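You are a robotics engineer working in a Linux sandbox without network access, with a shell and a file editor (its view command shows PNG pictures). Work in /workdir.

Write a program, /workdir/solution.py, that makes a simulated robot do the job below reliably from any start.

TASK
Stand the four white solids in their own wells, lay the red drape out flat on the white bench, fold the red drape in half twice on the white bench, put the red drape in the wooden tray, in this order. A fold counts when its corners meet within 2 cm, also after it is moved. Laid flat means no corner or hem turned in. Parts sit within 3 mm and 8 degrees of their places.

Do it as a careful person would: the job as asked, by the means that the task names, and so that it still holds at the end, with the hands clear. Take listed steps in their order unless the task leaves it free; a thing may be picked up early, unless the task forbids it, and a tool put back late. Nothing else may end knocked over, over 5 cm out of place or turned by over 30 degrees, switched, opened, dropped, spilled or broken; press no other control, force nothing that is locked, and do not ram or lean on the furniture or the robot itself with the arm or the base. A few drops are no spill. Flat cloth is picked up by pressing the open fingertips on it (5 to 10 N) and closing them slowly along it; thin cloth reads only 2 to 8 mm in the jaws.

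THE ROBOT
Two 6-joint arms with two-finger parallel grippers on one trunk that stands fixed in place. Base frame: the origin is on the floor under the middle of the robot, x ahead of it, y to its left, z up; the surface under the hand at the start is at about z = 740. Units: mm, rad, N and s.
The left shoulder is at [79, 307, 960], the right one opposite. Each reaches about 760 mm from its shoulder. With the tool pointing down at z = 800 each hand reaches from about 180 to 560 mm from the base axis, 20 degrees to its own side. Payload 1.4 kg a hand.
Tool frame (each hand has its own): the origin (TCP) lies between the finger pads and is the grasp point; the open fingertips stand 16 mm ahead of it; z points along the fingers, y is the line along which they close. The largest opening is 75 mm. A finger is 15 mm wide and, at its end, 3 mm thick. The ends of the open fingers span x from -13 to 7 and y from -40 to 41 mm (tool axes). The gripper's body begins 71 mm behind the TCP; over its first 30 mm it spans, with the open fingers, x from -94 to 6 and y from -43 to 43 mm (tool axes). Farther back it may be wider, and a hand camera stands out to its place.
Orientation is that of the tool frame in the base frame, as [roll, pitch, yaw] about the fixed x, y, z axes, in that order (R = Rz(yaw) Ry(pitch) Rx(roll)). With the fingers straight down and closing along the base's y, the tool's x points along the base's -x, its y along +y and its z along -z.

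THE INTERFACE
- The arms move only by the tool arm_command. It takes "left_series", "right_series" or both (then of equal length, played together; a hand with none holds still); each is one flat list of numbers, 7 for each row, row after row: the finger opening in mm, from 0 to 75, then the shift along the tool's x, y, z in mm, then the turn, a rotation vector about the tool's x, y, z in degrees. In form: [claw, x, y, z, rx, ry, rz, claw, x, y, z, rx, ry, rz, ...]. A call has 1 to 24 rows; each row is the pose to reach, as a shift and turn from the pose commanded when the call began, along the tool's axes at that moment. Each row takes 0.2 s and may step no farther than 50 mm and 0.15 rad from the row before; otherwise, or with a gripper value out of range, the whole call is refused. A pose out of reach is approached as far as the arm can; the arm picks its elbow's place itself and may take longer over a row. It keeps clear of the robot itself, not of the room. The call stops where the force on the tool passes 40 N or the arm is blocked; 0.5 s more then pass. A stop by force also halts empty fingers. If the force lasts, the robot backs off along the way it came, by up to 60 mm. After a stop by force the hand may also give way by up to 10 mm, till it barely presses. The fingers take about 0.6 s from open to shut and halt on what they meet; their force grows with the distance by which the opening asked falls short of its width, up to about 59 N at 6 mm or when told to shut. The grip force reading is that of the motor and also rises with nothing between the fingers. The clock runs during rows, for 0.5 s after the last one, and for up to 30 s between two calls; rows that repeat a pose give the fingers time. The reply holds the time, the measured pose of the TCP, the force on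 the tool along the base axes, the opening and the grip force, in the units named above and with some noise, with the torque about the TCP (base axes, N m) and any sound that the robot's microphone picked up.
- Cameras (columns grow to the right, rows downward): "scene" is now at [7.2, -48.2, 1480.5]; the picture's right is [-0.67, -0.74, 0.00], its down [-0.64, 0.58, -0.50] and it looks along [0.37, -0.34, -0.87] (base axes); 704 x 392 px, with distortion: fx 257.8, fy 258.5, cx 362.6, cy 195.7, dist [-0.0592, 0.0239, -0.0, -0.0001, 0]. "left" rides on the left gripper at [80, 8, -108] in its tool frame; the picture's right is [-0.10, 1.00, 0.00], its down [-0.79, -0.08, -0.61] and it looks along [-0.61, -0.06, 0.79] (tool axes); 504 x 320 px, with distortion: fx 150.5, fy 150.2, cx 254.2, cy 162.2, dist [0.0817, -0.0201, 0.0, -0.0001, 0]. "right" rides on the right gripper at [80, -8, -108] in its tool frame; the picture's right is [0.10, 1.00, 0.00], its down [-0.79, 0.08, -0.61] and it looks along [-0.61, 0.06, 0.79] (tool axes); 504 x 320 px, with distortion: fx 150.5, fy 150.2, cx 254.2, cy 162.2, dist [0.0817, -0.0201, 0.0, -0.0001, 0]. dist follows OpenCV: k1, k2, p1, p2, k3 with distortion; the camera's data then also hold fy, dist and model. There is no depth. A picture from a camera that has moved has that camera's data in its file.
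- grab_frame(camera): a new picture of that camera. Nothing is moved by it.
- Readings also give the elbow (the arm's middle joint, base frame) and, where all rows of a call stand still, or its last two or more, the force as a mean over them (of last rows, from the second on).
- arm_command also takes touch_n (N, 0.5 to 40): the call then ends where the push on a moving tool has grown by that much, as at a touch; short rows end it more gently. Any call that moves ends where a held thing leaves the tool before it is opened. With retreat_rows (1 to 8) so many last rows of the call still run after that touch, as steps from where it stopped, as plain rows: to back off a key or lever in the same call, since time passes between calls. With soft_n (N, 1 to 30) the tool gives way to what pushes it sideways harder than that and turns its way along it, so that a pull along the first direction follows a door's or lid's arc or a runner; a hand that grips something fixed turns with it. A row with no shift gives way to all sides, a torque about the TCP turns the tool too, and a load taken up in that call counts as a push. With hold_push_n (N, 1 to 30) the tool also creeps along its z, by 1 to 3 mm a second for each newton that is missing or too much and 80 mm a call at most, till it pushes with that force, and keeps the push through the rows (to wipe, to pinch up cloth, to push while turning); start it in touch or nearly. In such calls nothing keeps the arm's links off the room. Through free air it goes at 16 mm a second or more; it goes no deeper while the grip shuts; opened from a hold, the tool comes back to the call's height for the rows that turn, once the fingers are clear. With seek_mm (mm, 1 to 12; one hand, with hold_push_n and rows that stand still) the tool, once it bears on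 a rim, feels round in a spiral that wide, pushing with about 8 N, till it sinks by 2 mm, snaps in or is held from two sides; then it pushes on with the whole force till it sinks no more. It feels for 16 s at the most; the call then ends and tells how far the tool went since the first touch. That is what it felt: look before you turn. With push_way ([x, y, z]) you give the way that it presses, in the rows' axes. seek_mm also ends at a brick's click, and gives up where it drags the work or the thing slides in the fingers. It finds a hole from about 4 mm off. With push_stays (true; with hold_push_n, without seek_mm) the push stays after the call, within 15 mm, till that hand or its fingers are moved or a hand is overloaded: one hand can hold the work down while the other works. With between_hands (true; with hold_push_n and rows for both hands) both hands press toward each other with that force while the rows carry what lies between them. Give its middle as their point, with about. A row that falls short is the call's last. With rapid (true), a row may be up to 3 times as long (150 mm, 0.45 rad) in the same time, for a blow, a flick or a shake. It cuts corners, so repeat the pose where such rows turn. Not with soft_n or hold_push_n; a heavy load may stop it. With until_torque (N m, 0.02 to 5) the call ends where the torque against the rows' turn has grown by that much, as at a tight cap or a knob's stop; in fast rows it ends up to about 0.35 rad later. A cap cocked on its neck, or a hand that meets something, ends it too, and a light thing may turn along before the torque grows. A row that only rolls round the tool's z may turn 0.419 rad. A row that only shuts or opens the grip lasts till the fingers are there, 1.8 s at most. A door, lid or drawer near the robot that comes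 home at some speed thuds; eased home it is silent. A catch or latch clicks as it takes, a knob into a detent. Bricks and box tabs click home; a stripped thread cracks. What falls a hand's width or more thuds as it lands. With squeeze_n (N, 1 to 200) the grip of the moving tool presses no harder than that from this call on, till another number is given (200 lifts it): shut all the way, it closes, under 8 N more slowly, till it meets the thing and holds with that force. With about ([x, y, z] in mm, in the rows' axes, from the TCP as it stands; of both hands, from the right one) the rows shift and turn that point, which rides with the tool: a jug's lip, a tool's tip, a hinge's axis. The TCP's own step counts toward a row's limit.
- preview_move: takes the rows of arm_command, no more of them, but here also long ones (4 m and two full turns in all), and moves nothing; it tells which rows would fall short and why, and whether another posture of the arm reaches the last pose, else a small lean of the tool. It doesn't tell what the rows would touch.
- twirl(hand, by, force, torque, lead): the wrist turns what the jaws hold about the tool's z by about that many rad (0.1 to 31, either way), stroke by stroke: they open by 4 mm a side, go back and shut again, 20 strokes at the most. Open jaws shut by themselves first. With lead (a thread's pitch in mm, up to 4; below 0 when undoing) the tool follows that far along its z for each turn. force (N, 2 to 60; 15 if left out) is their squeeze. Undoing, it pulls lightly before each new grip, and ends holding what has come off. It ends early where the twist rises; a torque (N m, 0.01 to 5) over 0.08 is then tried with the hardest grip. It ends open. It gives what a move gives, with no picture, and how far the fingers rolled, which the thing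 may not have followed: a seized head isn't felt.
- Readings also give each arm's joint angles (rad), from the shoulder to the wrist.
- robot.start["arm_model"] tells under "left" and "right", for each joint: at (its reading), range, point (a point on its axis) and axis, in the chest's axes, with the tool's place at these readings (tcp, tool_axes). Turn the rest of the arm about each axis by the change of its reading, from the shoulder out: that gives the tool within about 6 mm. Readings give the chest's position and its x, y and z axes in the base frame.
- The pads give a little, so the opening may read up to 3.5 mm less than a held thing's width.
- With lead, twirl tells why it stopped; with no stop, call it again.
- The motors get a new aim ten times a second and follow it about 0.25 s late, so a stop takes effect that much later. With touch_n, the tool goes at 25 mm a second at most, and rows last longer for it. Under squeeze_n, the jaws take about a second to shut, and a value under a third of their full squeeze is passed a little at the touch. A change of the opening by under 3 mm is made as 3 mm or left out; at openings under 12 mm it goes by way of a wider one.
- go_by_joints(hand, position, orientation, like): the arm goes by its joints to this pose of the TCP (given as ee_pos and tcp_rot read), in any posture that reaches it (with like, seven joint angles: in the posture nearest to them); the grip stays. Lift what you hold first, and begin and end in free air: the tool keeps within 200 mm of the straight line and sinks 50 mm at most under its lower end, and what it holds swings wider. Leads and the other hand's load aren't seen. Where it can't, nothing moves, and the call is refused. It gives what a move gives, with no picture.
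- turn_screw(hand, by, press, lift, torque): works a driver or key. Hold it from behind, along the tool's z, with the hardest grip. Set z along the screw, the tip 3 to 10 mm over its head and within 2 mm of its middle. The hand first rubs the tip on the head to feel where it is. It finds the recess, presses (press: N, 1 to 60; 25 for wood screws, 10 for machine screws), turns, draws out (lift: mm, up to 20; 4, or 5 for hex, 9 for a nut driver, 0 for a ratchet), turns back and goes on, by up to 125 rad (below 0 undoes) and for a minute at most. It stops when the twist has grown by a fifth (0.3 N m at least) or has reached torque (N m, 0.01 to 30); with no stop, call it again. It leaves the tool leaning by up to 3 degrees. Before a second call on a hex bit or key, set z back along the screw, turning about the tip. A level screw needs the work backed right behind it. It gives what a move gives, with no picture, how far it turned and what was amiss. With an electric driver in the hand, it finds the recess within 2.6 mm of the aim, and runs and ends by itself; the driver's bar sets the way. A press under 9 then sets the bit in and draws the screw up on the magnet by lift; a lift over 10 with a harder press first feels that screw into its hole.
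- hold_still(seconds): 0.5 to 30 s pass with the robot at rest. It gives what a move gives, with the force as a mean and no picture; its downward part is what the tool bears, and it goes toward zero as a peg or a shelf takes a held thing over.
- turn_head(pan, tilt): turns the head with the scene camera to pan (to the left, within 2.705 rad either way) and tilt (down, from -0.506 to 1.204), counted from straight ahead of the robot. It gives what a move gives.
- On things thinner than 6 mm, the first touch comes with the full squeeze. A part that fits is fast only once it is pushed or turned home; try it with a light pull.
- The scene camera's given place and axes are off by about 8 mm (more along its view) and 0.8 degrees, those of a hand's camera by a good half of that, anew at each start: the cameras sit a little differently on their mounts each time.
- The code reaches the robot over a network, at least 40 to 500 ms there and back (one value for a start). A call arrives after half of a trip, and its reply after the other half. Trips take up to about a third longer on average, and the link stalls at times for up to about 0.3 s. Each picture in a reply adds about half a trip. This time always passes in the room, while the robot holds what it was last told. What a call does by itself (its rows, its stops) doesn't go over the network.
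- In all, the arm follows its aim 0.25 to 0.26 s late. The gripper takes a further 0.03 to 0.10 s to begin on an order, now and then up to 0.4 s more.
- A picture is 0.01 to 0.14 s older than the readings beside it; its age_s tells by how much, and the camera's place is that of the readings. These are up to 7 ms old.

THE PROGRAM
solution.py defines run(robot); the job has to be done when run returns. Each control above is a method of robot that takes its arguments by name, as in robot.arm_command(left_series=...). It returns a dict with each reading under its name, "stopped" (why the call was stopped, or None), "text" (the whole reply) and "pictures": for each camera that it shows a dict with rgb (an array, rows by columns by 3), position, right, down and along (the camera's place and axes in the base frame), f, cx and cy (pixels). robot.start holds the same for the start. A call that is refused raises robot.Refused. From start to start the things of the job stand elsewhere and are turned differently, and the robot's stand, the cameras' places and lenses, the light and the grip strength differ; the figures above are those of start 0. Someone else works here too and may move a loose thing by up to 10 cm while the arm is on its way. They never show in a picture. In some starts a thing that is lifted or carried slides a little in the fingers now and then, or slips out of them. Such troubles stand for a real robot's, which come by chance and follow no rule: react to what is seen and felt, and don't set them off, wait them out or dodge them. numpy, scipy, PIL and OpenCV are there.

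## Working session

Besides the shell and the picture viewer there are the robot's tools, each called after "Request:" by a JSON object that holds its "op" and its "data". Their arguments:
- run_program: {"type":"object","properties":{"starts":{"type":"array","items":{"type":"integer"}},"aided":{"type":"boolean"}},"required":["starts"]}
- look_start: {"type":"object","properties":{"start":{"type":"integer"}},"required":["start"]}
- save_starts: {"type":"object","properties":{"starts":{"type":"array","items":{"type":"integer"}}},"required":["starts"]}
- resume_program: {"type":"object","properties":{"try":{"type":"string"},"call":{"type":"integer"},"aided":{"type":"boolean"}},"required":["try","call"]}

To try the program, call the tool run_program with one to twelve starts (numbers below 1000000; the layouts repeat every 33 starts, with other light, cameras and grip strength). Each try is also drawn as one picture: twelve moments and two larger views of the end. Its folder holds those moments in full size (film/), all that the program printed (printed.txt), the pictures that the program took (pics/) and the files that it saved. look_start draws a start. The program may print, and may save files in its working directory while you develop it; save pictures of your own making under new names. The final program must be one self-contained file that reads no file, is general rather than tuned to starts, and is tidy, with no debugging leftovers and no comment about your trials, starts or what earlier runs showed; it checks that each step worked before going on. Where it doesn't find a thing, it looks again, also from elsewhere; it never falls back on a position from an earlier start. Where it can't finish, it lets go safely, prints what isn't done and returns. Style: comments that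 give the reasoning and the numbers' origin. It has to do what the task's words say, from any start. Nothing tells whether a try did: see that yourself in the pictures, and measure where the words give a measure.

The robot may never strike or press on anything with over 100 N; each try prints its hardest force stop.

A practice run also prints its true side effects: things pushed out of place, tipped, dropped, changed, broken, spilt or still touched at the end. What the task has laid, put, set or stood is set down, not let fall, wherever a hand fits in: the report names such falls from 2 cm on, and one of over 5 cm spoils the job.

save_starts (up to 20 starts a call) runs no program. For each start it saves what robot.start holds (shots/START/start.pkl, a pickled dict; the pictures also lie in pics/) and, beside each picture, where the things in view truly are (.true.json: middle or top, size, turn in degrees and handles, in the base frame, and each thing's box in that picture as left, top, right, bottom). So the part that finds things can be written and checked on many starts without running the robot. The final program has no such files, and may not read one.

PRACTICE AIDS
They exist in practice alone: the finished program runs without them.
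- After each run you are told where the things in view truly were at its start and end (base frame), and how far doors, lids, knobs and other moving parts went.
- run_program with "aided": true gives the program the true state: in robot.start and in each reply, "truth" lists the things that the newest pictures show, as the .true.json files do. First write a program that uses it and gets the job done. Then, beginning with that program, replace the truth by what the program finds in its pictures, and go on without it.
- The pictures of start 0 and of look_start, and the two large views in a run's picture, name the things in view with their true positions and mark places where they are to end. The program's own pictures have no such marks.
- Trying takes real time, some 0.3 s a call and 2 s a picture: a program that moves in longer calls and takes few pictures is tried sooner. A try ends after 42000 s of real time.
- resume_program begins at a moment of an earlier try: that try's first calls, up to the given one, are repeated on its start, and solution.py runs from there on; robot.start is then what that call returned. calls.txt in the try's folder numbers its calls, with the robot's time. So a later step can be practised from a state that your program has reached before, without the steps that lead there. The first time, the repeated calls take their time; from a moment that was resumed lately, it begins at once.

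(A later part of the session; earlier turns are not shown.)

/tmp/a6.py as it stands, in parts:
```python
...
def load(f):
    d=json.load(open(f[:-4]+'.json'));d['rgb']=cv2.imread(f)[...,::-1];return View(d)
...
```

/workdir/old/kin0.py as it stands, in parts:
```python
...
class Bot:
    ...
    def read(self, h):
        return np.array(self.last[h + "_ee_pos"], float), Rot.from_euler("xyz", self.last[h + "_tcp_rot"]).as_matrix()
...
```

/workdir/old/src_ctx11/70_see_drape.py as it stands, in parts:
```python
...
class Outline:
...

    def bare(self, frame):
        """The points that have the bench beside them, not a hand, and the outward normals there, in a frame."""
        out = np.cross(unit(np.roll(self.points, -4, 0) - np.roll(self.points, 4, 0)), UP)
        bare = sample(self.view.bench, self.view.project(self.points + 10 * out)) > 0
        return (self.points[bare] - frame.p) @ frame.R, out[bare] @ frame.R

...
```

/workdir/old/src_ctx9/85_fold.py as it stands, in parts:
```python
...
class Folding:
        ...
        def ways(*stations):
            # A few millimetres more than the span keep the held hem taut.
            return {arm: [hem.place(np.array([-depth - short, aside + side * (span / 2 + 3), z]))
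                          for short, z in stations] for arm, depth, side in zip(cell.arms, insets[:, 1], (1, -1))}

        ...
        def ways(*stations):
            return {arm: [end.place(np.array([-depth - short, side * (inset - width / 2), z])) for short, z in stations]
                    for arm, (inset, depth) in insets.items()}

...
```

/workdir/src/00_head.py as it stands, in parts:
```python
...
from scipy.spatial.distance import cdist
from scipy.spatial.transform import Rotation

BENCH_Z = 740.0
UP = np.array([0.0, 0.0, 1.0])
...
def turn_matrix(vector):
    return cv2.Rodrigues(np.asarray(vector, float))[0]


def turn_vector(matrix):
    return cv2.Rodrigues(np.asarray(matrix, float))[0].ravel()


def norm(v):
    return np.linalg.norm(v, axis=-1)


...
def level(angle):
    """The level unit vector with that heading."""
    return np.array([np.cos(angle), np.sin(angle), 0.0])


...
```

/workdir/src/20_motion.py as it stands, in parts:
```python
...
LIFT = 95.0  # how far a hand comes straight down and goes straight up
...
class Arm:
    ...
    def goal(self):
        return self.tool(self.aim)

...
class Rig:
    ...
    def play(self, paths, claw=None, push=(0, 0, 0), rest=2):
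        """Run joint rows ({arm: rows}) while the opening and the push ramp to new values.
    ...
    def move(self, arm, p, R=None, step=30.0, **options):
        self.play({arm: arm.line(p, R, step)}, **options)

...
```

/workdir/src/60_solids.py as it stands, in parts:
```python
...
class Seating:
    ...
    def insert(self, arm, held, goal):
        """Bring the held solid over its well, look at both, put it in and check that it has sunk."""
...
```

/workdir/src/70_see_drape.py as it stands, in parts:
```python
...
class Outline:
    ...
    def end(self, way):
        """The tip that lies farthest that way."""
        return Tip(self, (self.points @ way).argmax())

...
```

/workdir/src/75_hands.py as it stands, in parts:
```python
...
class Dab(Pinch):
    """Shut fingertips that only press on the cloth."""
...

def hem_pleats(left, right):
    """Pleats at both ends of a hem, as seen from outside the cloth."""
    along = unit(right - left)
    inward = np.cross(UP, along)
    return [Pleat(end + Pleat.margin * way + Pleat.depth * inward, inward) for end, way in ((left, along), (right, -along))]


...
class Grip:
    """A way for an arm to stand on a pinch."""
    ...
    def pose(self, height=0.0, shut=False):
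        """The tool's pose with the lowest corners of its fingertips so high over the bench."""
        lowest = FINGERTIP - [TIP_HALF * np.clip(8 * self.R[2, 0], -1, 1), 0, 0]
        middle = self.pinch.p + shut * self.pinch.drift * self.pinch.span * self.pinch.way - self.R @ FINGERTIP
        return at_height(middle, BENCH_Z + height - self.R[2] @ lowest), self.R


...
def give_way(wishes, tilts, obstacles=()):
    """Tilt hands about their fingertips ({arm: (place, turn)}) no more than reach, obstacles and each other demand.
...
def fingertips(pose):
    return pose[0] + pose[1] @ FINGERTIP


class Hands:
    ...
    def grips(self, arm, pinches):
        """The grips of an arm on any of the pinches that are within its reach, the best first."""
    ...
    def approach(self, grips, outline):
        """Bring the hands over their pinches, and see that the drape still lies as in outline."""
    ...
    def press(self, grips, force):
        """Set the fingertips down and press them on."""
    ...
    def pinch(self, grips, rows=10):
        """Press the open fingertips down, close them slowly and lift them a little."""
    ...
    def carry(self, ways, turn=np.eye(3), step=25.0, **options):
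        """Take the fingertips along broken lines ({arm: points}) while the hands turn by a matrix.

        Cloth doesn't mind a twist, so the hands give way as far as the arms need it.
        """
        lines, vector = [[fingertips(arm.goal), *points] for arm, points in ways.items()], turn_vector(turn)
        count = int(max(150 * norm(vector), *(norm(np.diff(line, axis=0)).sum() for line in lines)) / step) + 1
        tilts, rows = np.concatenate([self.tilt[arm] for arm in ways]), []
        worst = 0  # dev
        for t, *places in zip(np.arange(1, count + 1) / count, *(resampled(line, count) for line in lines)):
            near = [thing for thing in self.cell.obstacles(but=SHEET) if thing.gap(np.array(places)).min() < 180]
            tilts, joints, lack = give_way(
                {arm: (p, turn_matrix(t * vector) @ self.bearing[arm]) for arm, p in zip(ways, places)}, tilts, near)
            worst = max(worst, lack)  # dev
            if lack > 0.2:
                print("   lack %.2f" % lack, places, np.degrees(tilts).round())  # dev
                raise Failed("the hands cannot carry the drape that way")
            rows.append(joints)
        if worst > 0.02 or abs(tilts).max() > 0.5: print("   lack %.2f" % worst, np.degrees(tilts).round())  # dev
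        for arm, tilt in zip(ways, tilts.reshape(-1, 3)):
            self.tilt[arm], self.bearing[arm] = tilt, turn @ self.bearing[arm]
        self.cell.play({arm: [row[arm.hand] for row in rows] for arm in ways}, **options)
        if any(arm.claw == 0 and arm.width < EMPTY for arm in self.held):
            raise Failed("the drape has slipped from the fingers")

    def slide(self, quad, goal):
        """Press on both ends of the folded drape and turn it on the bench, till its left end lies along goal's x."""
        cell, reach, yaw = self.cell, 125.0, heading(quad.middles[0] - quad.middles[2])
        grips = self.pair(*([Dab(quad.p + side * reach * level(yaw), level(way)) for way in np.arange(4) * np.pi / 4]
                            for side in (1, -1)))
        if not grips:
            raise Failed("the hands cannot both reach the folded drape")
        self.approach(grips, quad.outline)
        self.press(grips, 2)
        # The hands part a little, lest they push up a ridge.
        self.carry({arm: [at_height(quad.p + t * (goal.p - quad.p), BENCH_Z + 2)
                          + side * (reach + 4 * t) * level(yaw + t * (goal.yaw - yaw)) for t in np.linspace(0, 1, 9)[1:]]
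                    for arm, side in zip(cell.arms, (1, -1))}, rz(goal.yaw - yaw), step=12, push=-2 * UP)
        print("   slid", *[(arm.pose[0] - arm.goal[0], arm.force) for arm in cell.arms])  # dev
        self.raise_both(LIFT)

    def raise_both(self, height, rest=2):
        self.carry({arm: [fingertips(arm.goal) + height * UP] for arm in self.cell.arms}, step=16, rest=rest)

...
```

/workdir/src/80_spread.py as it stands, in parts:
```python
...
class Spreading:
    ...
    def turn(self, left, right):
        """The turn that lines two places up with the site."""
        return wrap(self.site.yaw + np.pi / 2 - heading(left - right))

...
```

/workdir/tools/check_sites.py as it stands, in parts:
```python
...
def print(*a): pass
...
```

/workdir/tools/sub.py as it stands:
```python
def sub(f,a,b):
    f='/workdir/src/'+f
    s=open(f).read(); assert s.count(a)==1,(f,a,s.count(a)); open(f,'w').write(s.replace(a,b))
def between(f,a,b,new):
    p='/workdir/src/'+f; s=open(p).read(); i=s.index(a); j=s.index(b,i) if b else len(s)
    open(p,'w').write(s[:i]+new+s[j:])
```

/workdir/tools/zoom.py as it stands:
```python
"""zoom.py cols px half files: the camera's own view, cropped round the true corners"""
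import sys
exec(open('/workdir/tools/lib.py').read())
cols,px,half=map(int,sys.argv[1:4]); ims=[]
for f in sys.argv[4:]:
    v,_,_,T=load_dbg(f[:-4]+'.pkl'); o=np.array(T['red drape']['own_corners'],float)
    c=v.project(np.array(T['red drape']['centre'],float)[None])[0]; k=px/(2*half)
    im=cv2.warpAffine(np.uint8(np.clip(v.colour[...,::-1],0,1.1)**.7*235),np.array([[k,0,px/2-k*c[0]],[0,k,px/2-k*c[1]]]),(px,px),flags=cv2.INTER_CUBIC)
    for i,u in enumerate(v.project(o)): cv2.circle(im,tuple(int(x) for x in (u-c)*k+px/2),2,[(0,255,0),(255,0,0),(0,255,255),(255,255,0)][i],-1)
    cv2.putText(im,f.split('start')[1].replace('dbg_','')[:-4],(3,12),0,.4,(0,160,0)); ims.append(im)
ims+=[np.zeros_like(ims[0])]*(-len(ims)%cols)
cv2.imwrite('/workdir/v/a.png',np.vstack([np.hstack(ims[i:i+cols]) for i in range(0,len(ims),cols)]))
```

```bash
cd /workdir && python3 - <<'E'
import pickle,numpy as np
d=pickle.load(open('/workdir/tools/sites.pkl','rb')); print([(k,v[0][:2].astype(int).tolist()) for k,v in d.items()])
E
grep -n -A26 "def find_end" old/src_ctx11/70_see_drape.py old/*.py | head -40; ls runs/062_start13 | grep dbg; python3 tools/zoom.py 3 520 130 runs/062_start13/dbg_*.pkl; cat src/30_view.py
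```

```text
[(0, [410, -250]), (1, [430, 150]), (2, [430, 180]), (3, [420, 90]), (4, [440, -320]), (5, [440, 70]), (6, [420, 80]), (7, [410, -250]), (8, [430, 150]), (9, [420, 90]), (10, [430, 140]), (11, [430, 170]), (12, [440, -310]), (13, [440, 130]), (14, [420, 60]), (15, [440, 90]), (16, [400, -280]), (17, [430, 150]), (18, [420, 120]), (19, [420, 130]), (20, [410, -290]), (21, [420, 140]), (22, [450, 60]), (23, [440, 110]), (24, [440, -320]), (25, [430, 180]), (26, [420, 110]), (27, [430, 180]), (28, [430, 180]), (29, [420, 110]), (30, [420, -280]), (31, [430, 60]), (32, [430, 50])]
old/src_ctx11/70_see_drape.py:101:    def find_end(self, guess, width, sides=(1, -1)):
old/src_ctx11/70_see_drape.py-102-        """The frame in the middle of a straight end of the drape, x pointing away from the cloth.
old/src_ctx11/70_see_drape.py-103-
old/src_ctx11/70_see_drape.py-104-        Hands may hide the corners, so it is fitted to the end's edge and to the side edges next to it.
old/src_ctx11/70_see_drape.py-105-        """
old/src_ctx11/70_see_drape.py-106-        frame = guess
old/src_ctx11/70_see_drape.py-107-        for reach in (75, 25, 10):
old/src_ctx11/70_see_drape.py-108-            (x, y, _), (ahead, aside, _) = (table.T for table in self.bare(frame))
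old/src_ctx11/70_see_drape.py-109-            on_end = (ahead > 0.85) & (abs(x) < reach) & (abs(y) < width / 2 + reach)
old/src_ctx11/70_see_drape.py-110-            if on_end.sum() < width / 4 / OUTLINE_STEP:
old/src_ctx11/70_see_drape.py-111-                raise Failed("the end of the drape does not lie where it should")
old/src_ctx11/70_see_drape.py-112-            slope, shift = siegelslopes(x[on_end], y[on_end])
old/src_ctx11/70_see_drape.py-113-            near = abs(x - shift - slope * y + 50) < 40
old/src_ctx11/70_see_drape.py-114-            offsets = [(y + slope * (x - shift - slope * y) - side * width / 2)[near & (side * aside > 0.85)]
old/src_ctx11/70_see_drape.py-115-                       for side in sides]
old/src_ctx11/70_see_drape.py-116-            offsets = [np.median(o[abs(o) < reach]) for o in offsets if (abs(o) < reach).sum() > 5]
old/src_ctx11/70_see_drape.py-117-            if not offsets:
old/src_ctx11/70_see_drape.py-118-                raise Failed("the sides of the drape are hidden")
old/src_ctx11/70_see_drape.py-119-            middle = np.mean(offsets)
old/src_ctx11/70_see_drape.py-120-            frame = frame.at(frame.place(np.array([shift + slope * middle, middle, 0])), frame.R @ rz(-np.arctan(slope)))
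old/src_ctx11/70_see_drape.py-121-        return frame
old/src_ctx11/70_see_drape.py-122-
old/src_ctx11/70_see_drape.py-123-
old/src_ctx11/70_see_drape.py-124-class Quad:
old/src_ctx11/70_see_drape.py-125-    """Four corners fitted to an outline, anticlockwise from the far left one as seen along yaw."""
old/src_ctx11/70_see_drape.py-126-
old/src_ctx11/70_see_drape.py-127-    def __init__(self, outline, yaw):
dbg_212_a.jpg
dbg_212_a.pkl
dbg_214_b.jpg
dbg_214_b.pkl
dbg_216_c.jpg
dbg_216_c.pkl
dbg_219_d.jpg
dbg_219_d.pkl
dbg_224_f.jpg
dbg_224_f.pkl
# ------------------------------------------------------------------ pictures

BRIGHTER = np.array([1.0, 1.0, 1.0]) / 3
LESS_WARM = np.array([-1.0, 0.0, 1.0])
# The outline of a finger as its own hand's camera sees it, from the root of
# the pad over the tip to the back: tool x, y outward from the pad, tool z.
FINGER = np.array([[-43.9, 0.0, -38.0], [-7.6, 0.0, 16.2], [6.5, 0.0, 16.0],
                   [6.5, 1.8, 16.0], [8.5, 5.6, -14.7], [10.6, 17.8, -50.0]])


def sample(image, uv):
    """Bilinear values of an image at pixel places of any shape."""
    grid = uv.reshape(-1, uv.shape[-2], 2).astype(np.float32)
    values = cv2.remap(image, grid, None, cv2.INTER_LINEAR, borderMode=cv2.BORDER_REPLICATE)
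    return values.reshape(uv.shape[:-1] + image.shape[2:])


def disc(radius):
    return cv2.getStructuringElement(cv2.MORPH_ELLIPSE, (2 * int(radius) + 1,) * 2)


def fill_hull(mask, uv):
    cv2.fillConvexPoly(mask, cv2.convexHull(np.round(uv * 16).astype(np.int32)), 1, shift=4)


def given_place(picture):
    axes = np.array([picture["right"], picture["down"], picture["along"]], float).T
    return np.array(picture["position"], float), Rotation.from_matrix(axes).as_matrix()


class Camera:
    """A camera, and how far it sits off the place that is given for it."""

    def __init__(self, name, start, arm=None):
        self.name, self.arm = name, arm
        self.error = np.zeros(6)  # shift and turn in its own axes
        if arm:
            p, R = given_place(start["pictures"][name])
            self.mount = np.array([80.0, -8.0 * SIDE[name], -108.0]), arm.read[1].T @ R
            # Its pictures' places differ from the arm's readings by a constant.
            self.bias = p - arm.read[0] - arm.read[1] @ self.mount[0]

    def set_error(self, error):
        self.error = error

    def corrected(self, p, R):
        return p + R @ self.error[:3], R @ turn_matrix(self.error[3:])


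class View:
    """A picture, balanced so that the bench is white, and where it was taken."""

    def __init__(self, camera, picture):
        self.camera, self.given = camera, given_place(picture)
        self.focal = np.float32([picture["f"], picture.get("fy", picture["f"])])
        self.centre = np.float32([picture["cx"], picture["cy"]])
        self.k1, self.k2 = map(float, picture.get("dist", (0, 0))[:2])
        arm = camera.arm
        if arm:
            R = self.given[1] @ camera.mount[1].T
            p = self.given[0] - camera.bias - R @ camera.mount[0]
            self.q = inverse(arm.hand, p, R) - GEAR_PLAY * arm.drag
            self.width = arm.width
        self.locate()

        rgb = cv2.GaussianBlur(np.asarray(picture["rgb"], np.float32), (0, 0), 0.6)
        pixels = rgb[::4, ::4].reshape(-1, 3)
        pixels = pixels[pixels.max(1) < 250]  # clipped ones have lost their colour cast
        self.colour = rgb / np.median(pixels[pixels.min(1) >= np.percentile(pixels.min(1), 75)], 0)
        self.grey = self.colour.mean(2)
        r, g, b = np.log(cv2.GaussianBlur(self.colour, (0, 0), 0.7) + 0.04).transpose(2, 0, 1)
        # Log colour ratios: the holder and tray are yellower than floor, door and drape.
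        self.wood = (r - b > 0.45) & (g - b > 0.22) & (r - g < 0.6)
        self.red = (r - g > 0.4) & (g - b < 0.2) & ~self.wood
        self.pale = self.wood | (r - b > 0.22) & (g - b > 0.42 * (r - b))  # glare leaves wood only its hue
        self.blue = b - r > 0.25
        self.white = (abs(r - b) < 0.25) & (r - g < 0.2) & (self.grey > 0.2)
        self.mask_robot()
        self.bench = self.open & self.white & (self.grey > 0.38)  # shadows are lighter than that, the hands darker
        self.evidence = {}

    def locate(self):
        """Place the view by the present calibration."""
        arm = self.camera.arm
        if arm:
            p, R = self.tool = arm.tool(self.q + arm.offset)
            shift, turn = self.camera.corrected(*self.camera.mount)
            self.p, self.R = p + R @ shift, R @ turn
        else:
            self.p, self.R = self.camera.corrected(*self.given)

    def mask_robot(self):
        """Set self.open: 1 where neither the own hand nor the robot's plate is in the way."""
        hidden = np.zeros(self.grey.shape, np.uint8)
        if self.camera.arm:
            finger = np.vstack([FINGER, [[11, 21, -68], [-70, 0, -68], [-70, 21, -68]]]) + [0, self.width / 2, 0]
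            body = np.array(list(itertools.product((-94, 10), (-50, 50), (-58, -100))))
            for part in (finger, finger * [1, -1, 1], body):
                fill_hull(hidden, self.project(self.tool[0] + part @ self.tool[1].T))
        else:
            corners = np.array(list(itertools.product((-1, 1), repeat=3)))
            fill_hull(hidden, self.project(PLATE_CENTRE + corners * PLATE_HALF))
        hidden[[0, -1]] = hidden[:, [0, -1]] = 1
        self.open = 1 - cv2.dilate(hidden, disc(3))

    def mask_arm(self, arm):
        """Take an arm out of the open part of a scene view."""
        hidden, ring = np.zeros_like(self.open), np.array([level(angle) for angle in np.arange(8) * np.pi / 4])
        for centre, radius in zip(arm_balls(arm.hand, arm.q), LINK_RADII):
            fill_hull(hidden, self.project(centre + (radius + 15) * ring @ self.R.T))
        self.open &= 1 - hidden

    def stretch(self, x):
        r2 = np.minimum(x[..., :1] ** 2 + x[..., 1:] ** 2, 4.0)
        return 1 + r2 * (self.k1 + self.k2 * r2)

    def pixel(self, local):
        x = local[..., :2] / np.maximum(local[..., 2:], 1)
        return x * self.stretch(x) * self.focal + self.centre

    def project(self, points):
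        return self.pixel((points - self.p) @ self.R)

    def on_plane(self, uv, z):
        x = bent = (np.asarray(uv, float) - self.centre) / self.focal
        for _ in range(12):
            x = bent / self.stretch(x)
        ray = np.concatenate([x, np.ones_like(x[..., :1])], -1) @ self.R.T
        return self.p + ray * (z - self.p[2]) / np.minimum(ray[..., 2:], -1e-3)

    def normals(self, points, along, out):
        """Pixels of edge points, and there the picture's normals on the side of out."""
        uv, ahead, beside = self.project(np.array([points, points + along, points + out]))
        normal = unit((ahead - uv)[:, ::-1] * [1, -1])
        return uv, normal * np.where(((beside - uv) * normal).sum(1) < 0, -1, 1)[:, None]

    def seek_edges(self, uv, normal, contrast, reach):
        """Distance along each normal to the best edge within reach pixels, and its strength.

        contrast is the colour change expected along the normal; None takes any.
        """
        steps = np.arange(-reach - 1, reach + 1.01, 0.5)
        profile = sample(self.colour, uv[:, None] + steps[:, None] * normal[:, None])
        slope = profile[:, 2:] - profile[:, :-2]
        slope = norm(slope) / 3 ** 0.5 if contrast is None else slope @ contrast
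        before, here, after, steps = slope[:, :-2], slope[:, 1:-1], slope[:, 2:], steps[2:-2]
        peaks = np.where((here >= before) & (here >= after), here, 0)
        best = np.arange(len(uv)), np.argmax(peaks * np.exp(-(steps / reach) ** 2), 1)
        lean = (after - before)[best] / np.maximum((2 * here - before - after)[best], 1e-6)
        return steps[best[1]] + 0.25 * np.clip(lean, -1, 1), peaks[best]
```

View /workdir/v/a.png

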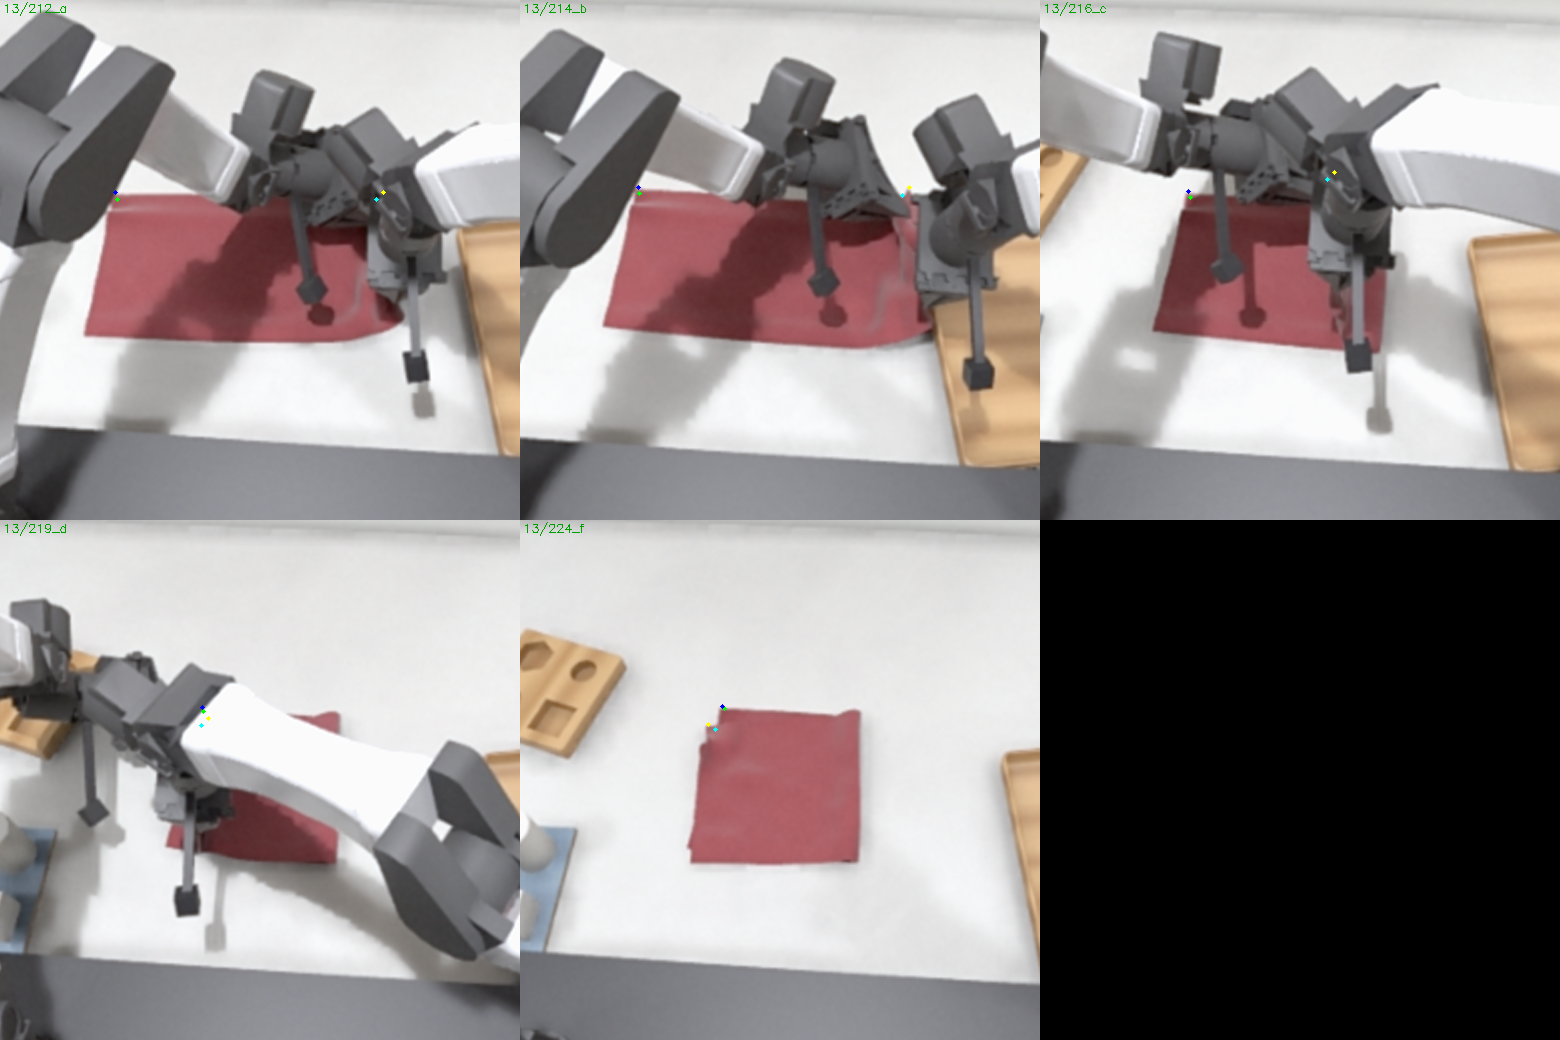

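```bash
cd /workdir && grep -n -A12 "def bare" old/src_ctx11/70_see_drape.py; cp src/85_fold.py old/85_fold_middle2.py; python3 - <<'E'
import sys; sys.path.insert(0,'tools')
from sub import *
f='src/75_hands.py'
sub(f,'''        """Take the fingertips along broken lines ({arm: points}) while the hands turn by a matrix.

        Cloth doesn't mind a twist, so the hands give way as far as the arms need it.
        """
        lines, vector = [[fingertips(arm.goal), *points] for arm, points in ways.items()], turn_vector(turn)
        count = int(max(150 * norm(vector), *(norm(np.diff(line, axis=0)).sum() for line in lines)) / step) + 1
''','''        """Take the fingertips along broken lines ({arm: points}) while the hands turn by a matrix, or by one each.

        Cloth doesn't mind a twist, so the hands give way as far as the arms need it.
        """
        lines = [[fingertips(arm.goal), *points] for arm, points in ways.items()]
        vectors = {arm: turn_vector(turn[arm] if isinstance(turn, dict) else turn) for arm in ways}
        count = int(max(*150 * norm(list(vectors.values())),
                        *(norm(np.diff(line, axis=0)).sum() for line in lines)) / step) + 1
''')
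sub(f,'''            tilts, joints, lack = give_way(
                {arm: (p, turn_matrix(t * vector) @ self.bearing[arm]) for arm, p in zip(ways, places)}, tilts, near)
''','''            tilts, joints, lack = give_way({arm: (p, turn_matrix(t * vectors[arm]) @ self.bearing[arm])
                                            for arm, p in zip(ways, places)}, tilts, near)
''')
sub(f,"tilt, turn @ self.bearing[arm]","tilt, turn_matrix(vectors[arm]) @ self.bearing[arm]")
between(f,'    def slide(self, quad, goal):','    def raise_both(','''    def slide_plan(self, start, end, turn):
        """The best grips at both ends of a slide, during which the hand turns, or None."""
        plans = []
        for arm, way in itertools.product(self.cell.arms, np.arange(4) * np.pi / 4):
            ends = [self.grips(arm, [Spread(p + Spread.span / 2 * level(yaw), level(yaw))])
                    for p, yaw in ((start, way), (end, way + turn))]
            # A wrist that went the other way round would have to roll by more than this.
            plans += [(a.merit + b.merit, a, b) for a, b in itertools.product(*ends)
                      if a.facing == b.facing and abs(b.yaw - a.yaw - turn) < 1]
        return max(plans, key=first)[1:] if plans else None

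    def slide(self, outline, start, end):
        """Press two spread fingertips on the folded drape and take it along the bench from one grip to another."""
        self.approach([start], outline)
        self.press([start], 4)
        rows = []
        for t in np.linspace(0, 1, int(max(norm(end.pinch.p - start.pinch.p) / 12, abs(end.yaw - start.yaw) / 0.08)) + 3):
            p, yaw, lean = (a + t * (b - a) for a, b in ((start.pinch.p, end.pinch.p), (start.yaw, end.yaw),
                                                         (start.lean, end.lean)))
            rows.append(Grip(start.arm, Dab(p, level(yaw + np.pi / 2)), yaw, lean).q)
        self.cell.play({start.arm: rows}, push=-3 * UP)
        print("   slid", start.arm.pose[0] - start.arm.goal[0], start.arm.force, np.degrees(turn_vector(start.arm.pose[1] @ start.arm.goal[1].T)))  # dev
        self.cell.move(start.arm, start.arm.goal[0] + LIFT * UP, step=12, rest=0)

''')
sub(f,'''def hem_pleats(''','''class Spread(Dab):
    """Open fingertips that only press on the cloth."""

    span = 74.0


def hem_pleats(''')
f='src/70_see_drape.py'
old=open('old/src_ctx11/70_see_drape.py').read()
part=old[old.index('    def bare('):old.index('class Quad')]
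sub(f,'''

class Quad:''','\n'+part+'class Quad:')
sub('src/00_head.py','from scipy.spatial.transform import Rotation\n','from scipy.spatial.transform import Rotation\nfrom scipy.stats import siegelslopes\n')
E
cat tools/sub.py; sed -n 95,140p src/70_see_drape.py; grep -n "def raise_both" src/75_hands.py
```

```text
87:    def bare(self, frame):
88-        """The points that have the bench beside them, not a hand, and the outward normals there, in a frame."""
89-        out = np.cross(unit(np.roll(self.points, -4, 0) - np.roll(self.points, 4, 0)), UP)
90-        bare = sample(self.view.bench, self.view.project(self.points + 10 * out)) > 0
91-        return (self.points[bare] - frame.p) @ frame.R, out[bare] @ frame.R
92-
93-    def agreement(self, view, place):
94-        """How well another view agrees on the cloth round a place: its overlap over the union."""
95-        spots = at_height(place, CLOTH_Z) + np.mgrid[-90:91:6, -90:91:6, 0:1].reshape(3, -1).T
96-        (was_red, was_bare), (is_red, is_bare) = (sample(np.dstack([v.red & v.open, v.bench]), v.project(spots)).T
97-                                                  for v in (self.view, view))
98-        overlap = (was_red & is_red).sum() + 1
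99-        return overlap / (overlap + (was_red & is_bare | was_bare & is_red).sum())
def sub(f,a,b):
    f='/workdir/src/'+f
    s=open(f).read(); assert s.count(a)==1,(f,a,s.count(a)); open(f,'w').write(s.replace(a,b))
def between(f,a,b,new):
    p='/workdir/src/'+f; s=open(p).read(); i=s.index(a); j=s.index(b,i) if b else len(s)
    open(p,'w').write(s[:i]+new+s[j:])
    def agreement(self, view, place):
        """How well another view agrees on the cloth round a place: its overlap over the union."""
        spots = at_height(place, CLOTH_Z) + np.mgrid[-90:91:6, -90:91:6, 0:1].reshape(3, -1).T
        (was_red, was_bare), (is_red, is_bare) = (sample(np.dstack([v.red & v.open, v.bench]), v.project(spots)).T
                                                  for v in (self.view, view))
        overlap = (was_red & is_red).sum() + 1
        return overlap / (overlap + (was_red & is_bare | was_bare & is_red).sum())


class Quad:
    """Four corners fitted to an outline, anticlockwise from the far left one as seen along yaw."""

    def __init__(self, outline, yaw):
        self.outline = outline
        box = cv2.boxPoints(cv2.minAreaRect(np.float32(outline.points[:, :2])))
        ways = sorted(box - box.mean(0), key=lambda way: (heading(way) - yaw) % (2 * np.pi))
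        # Each corner is the point that lies farthest out between the box's two sides there.
        ends = [(outline.points[:, :2] @ (unit(way - ways[i - 1]) + unit(way - ways[i - 3]))).argmax()
                for i, way in enumerate(ways)]
        runs = [outline.run(a, max(30, (b - a) % len(outline.points)) * OUTLINE_STEP)
                for a, b in zip(ends, np.roll(ends, -1))]
        # The sides' ends are left out, so that a corner that is turned in is found where it belongs.
        self.corners = np.array([crossing(*(fit_line(run[len(run) // 9:len(run) * 2 // 5])
                                            for run in (runs[i - 1][::-1], runs[i]))) for i in range(4)])
        sides = np.roll(self.corners, -1, 0) - self.corners
        self.p, self.lengths, self.out = self.corners.mean(0), norm(sides), np.cross(unit(sides), UP)
        self.middles = self.corners + sides / 2
        self.blunt = np.array([outline.lack(corner) for corner in self.corners])
        self.waves = np.array([abs((run[len(run) // 9:-len(run) // 9] - corner) @ out).max()
                               for run, corner, out in zip(runs, self.corners, self.out)])
        print("   quad", self.p[:2], "len", self.lengths, "blunt", self.blunt, "waves", self.waves, "area %.3f" % (outline.area / DRAPE ** 2))  # dev
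295:    def raise_both(self, height, rest=2):Traceback (most recent call last):
  File "<stdin>", line 4, in <module>
  File "/workdir/tools/sub.py", line 3, in sub
    s=open(f).read(); assert s.count(a)==1,(f,a,s.count(a)); open(f,'w').write(s.replace(a,b))
      ~~~~^^^
FileNotFoundError: [Errno 2] No such file or directory: '/workdir/src/src/75_hands.py'
```

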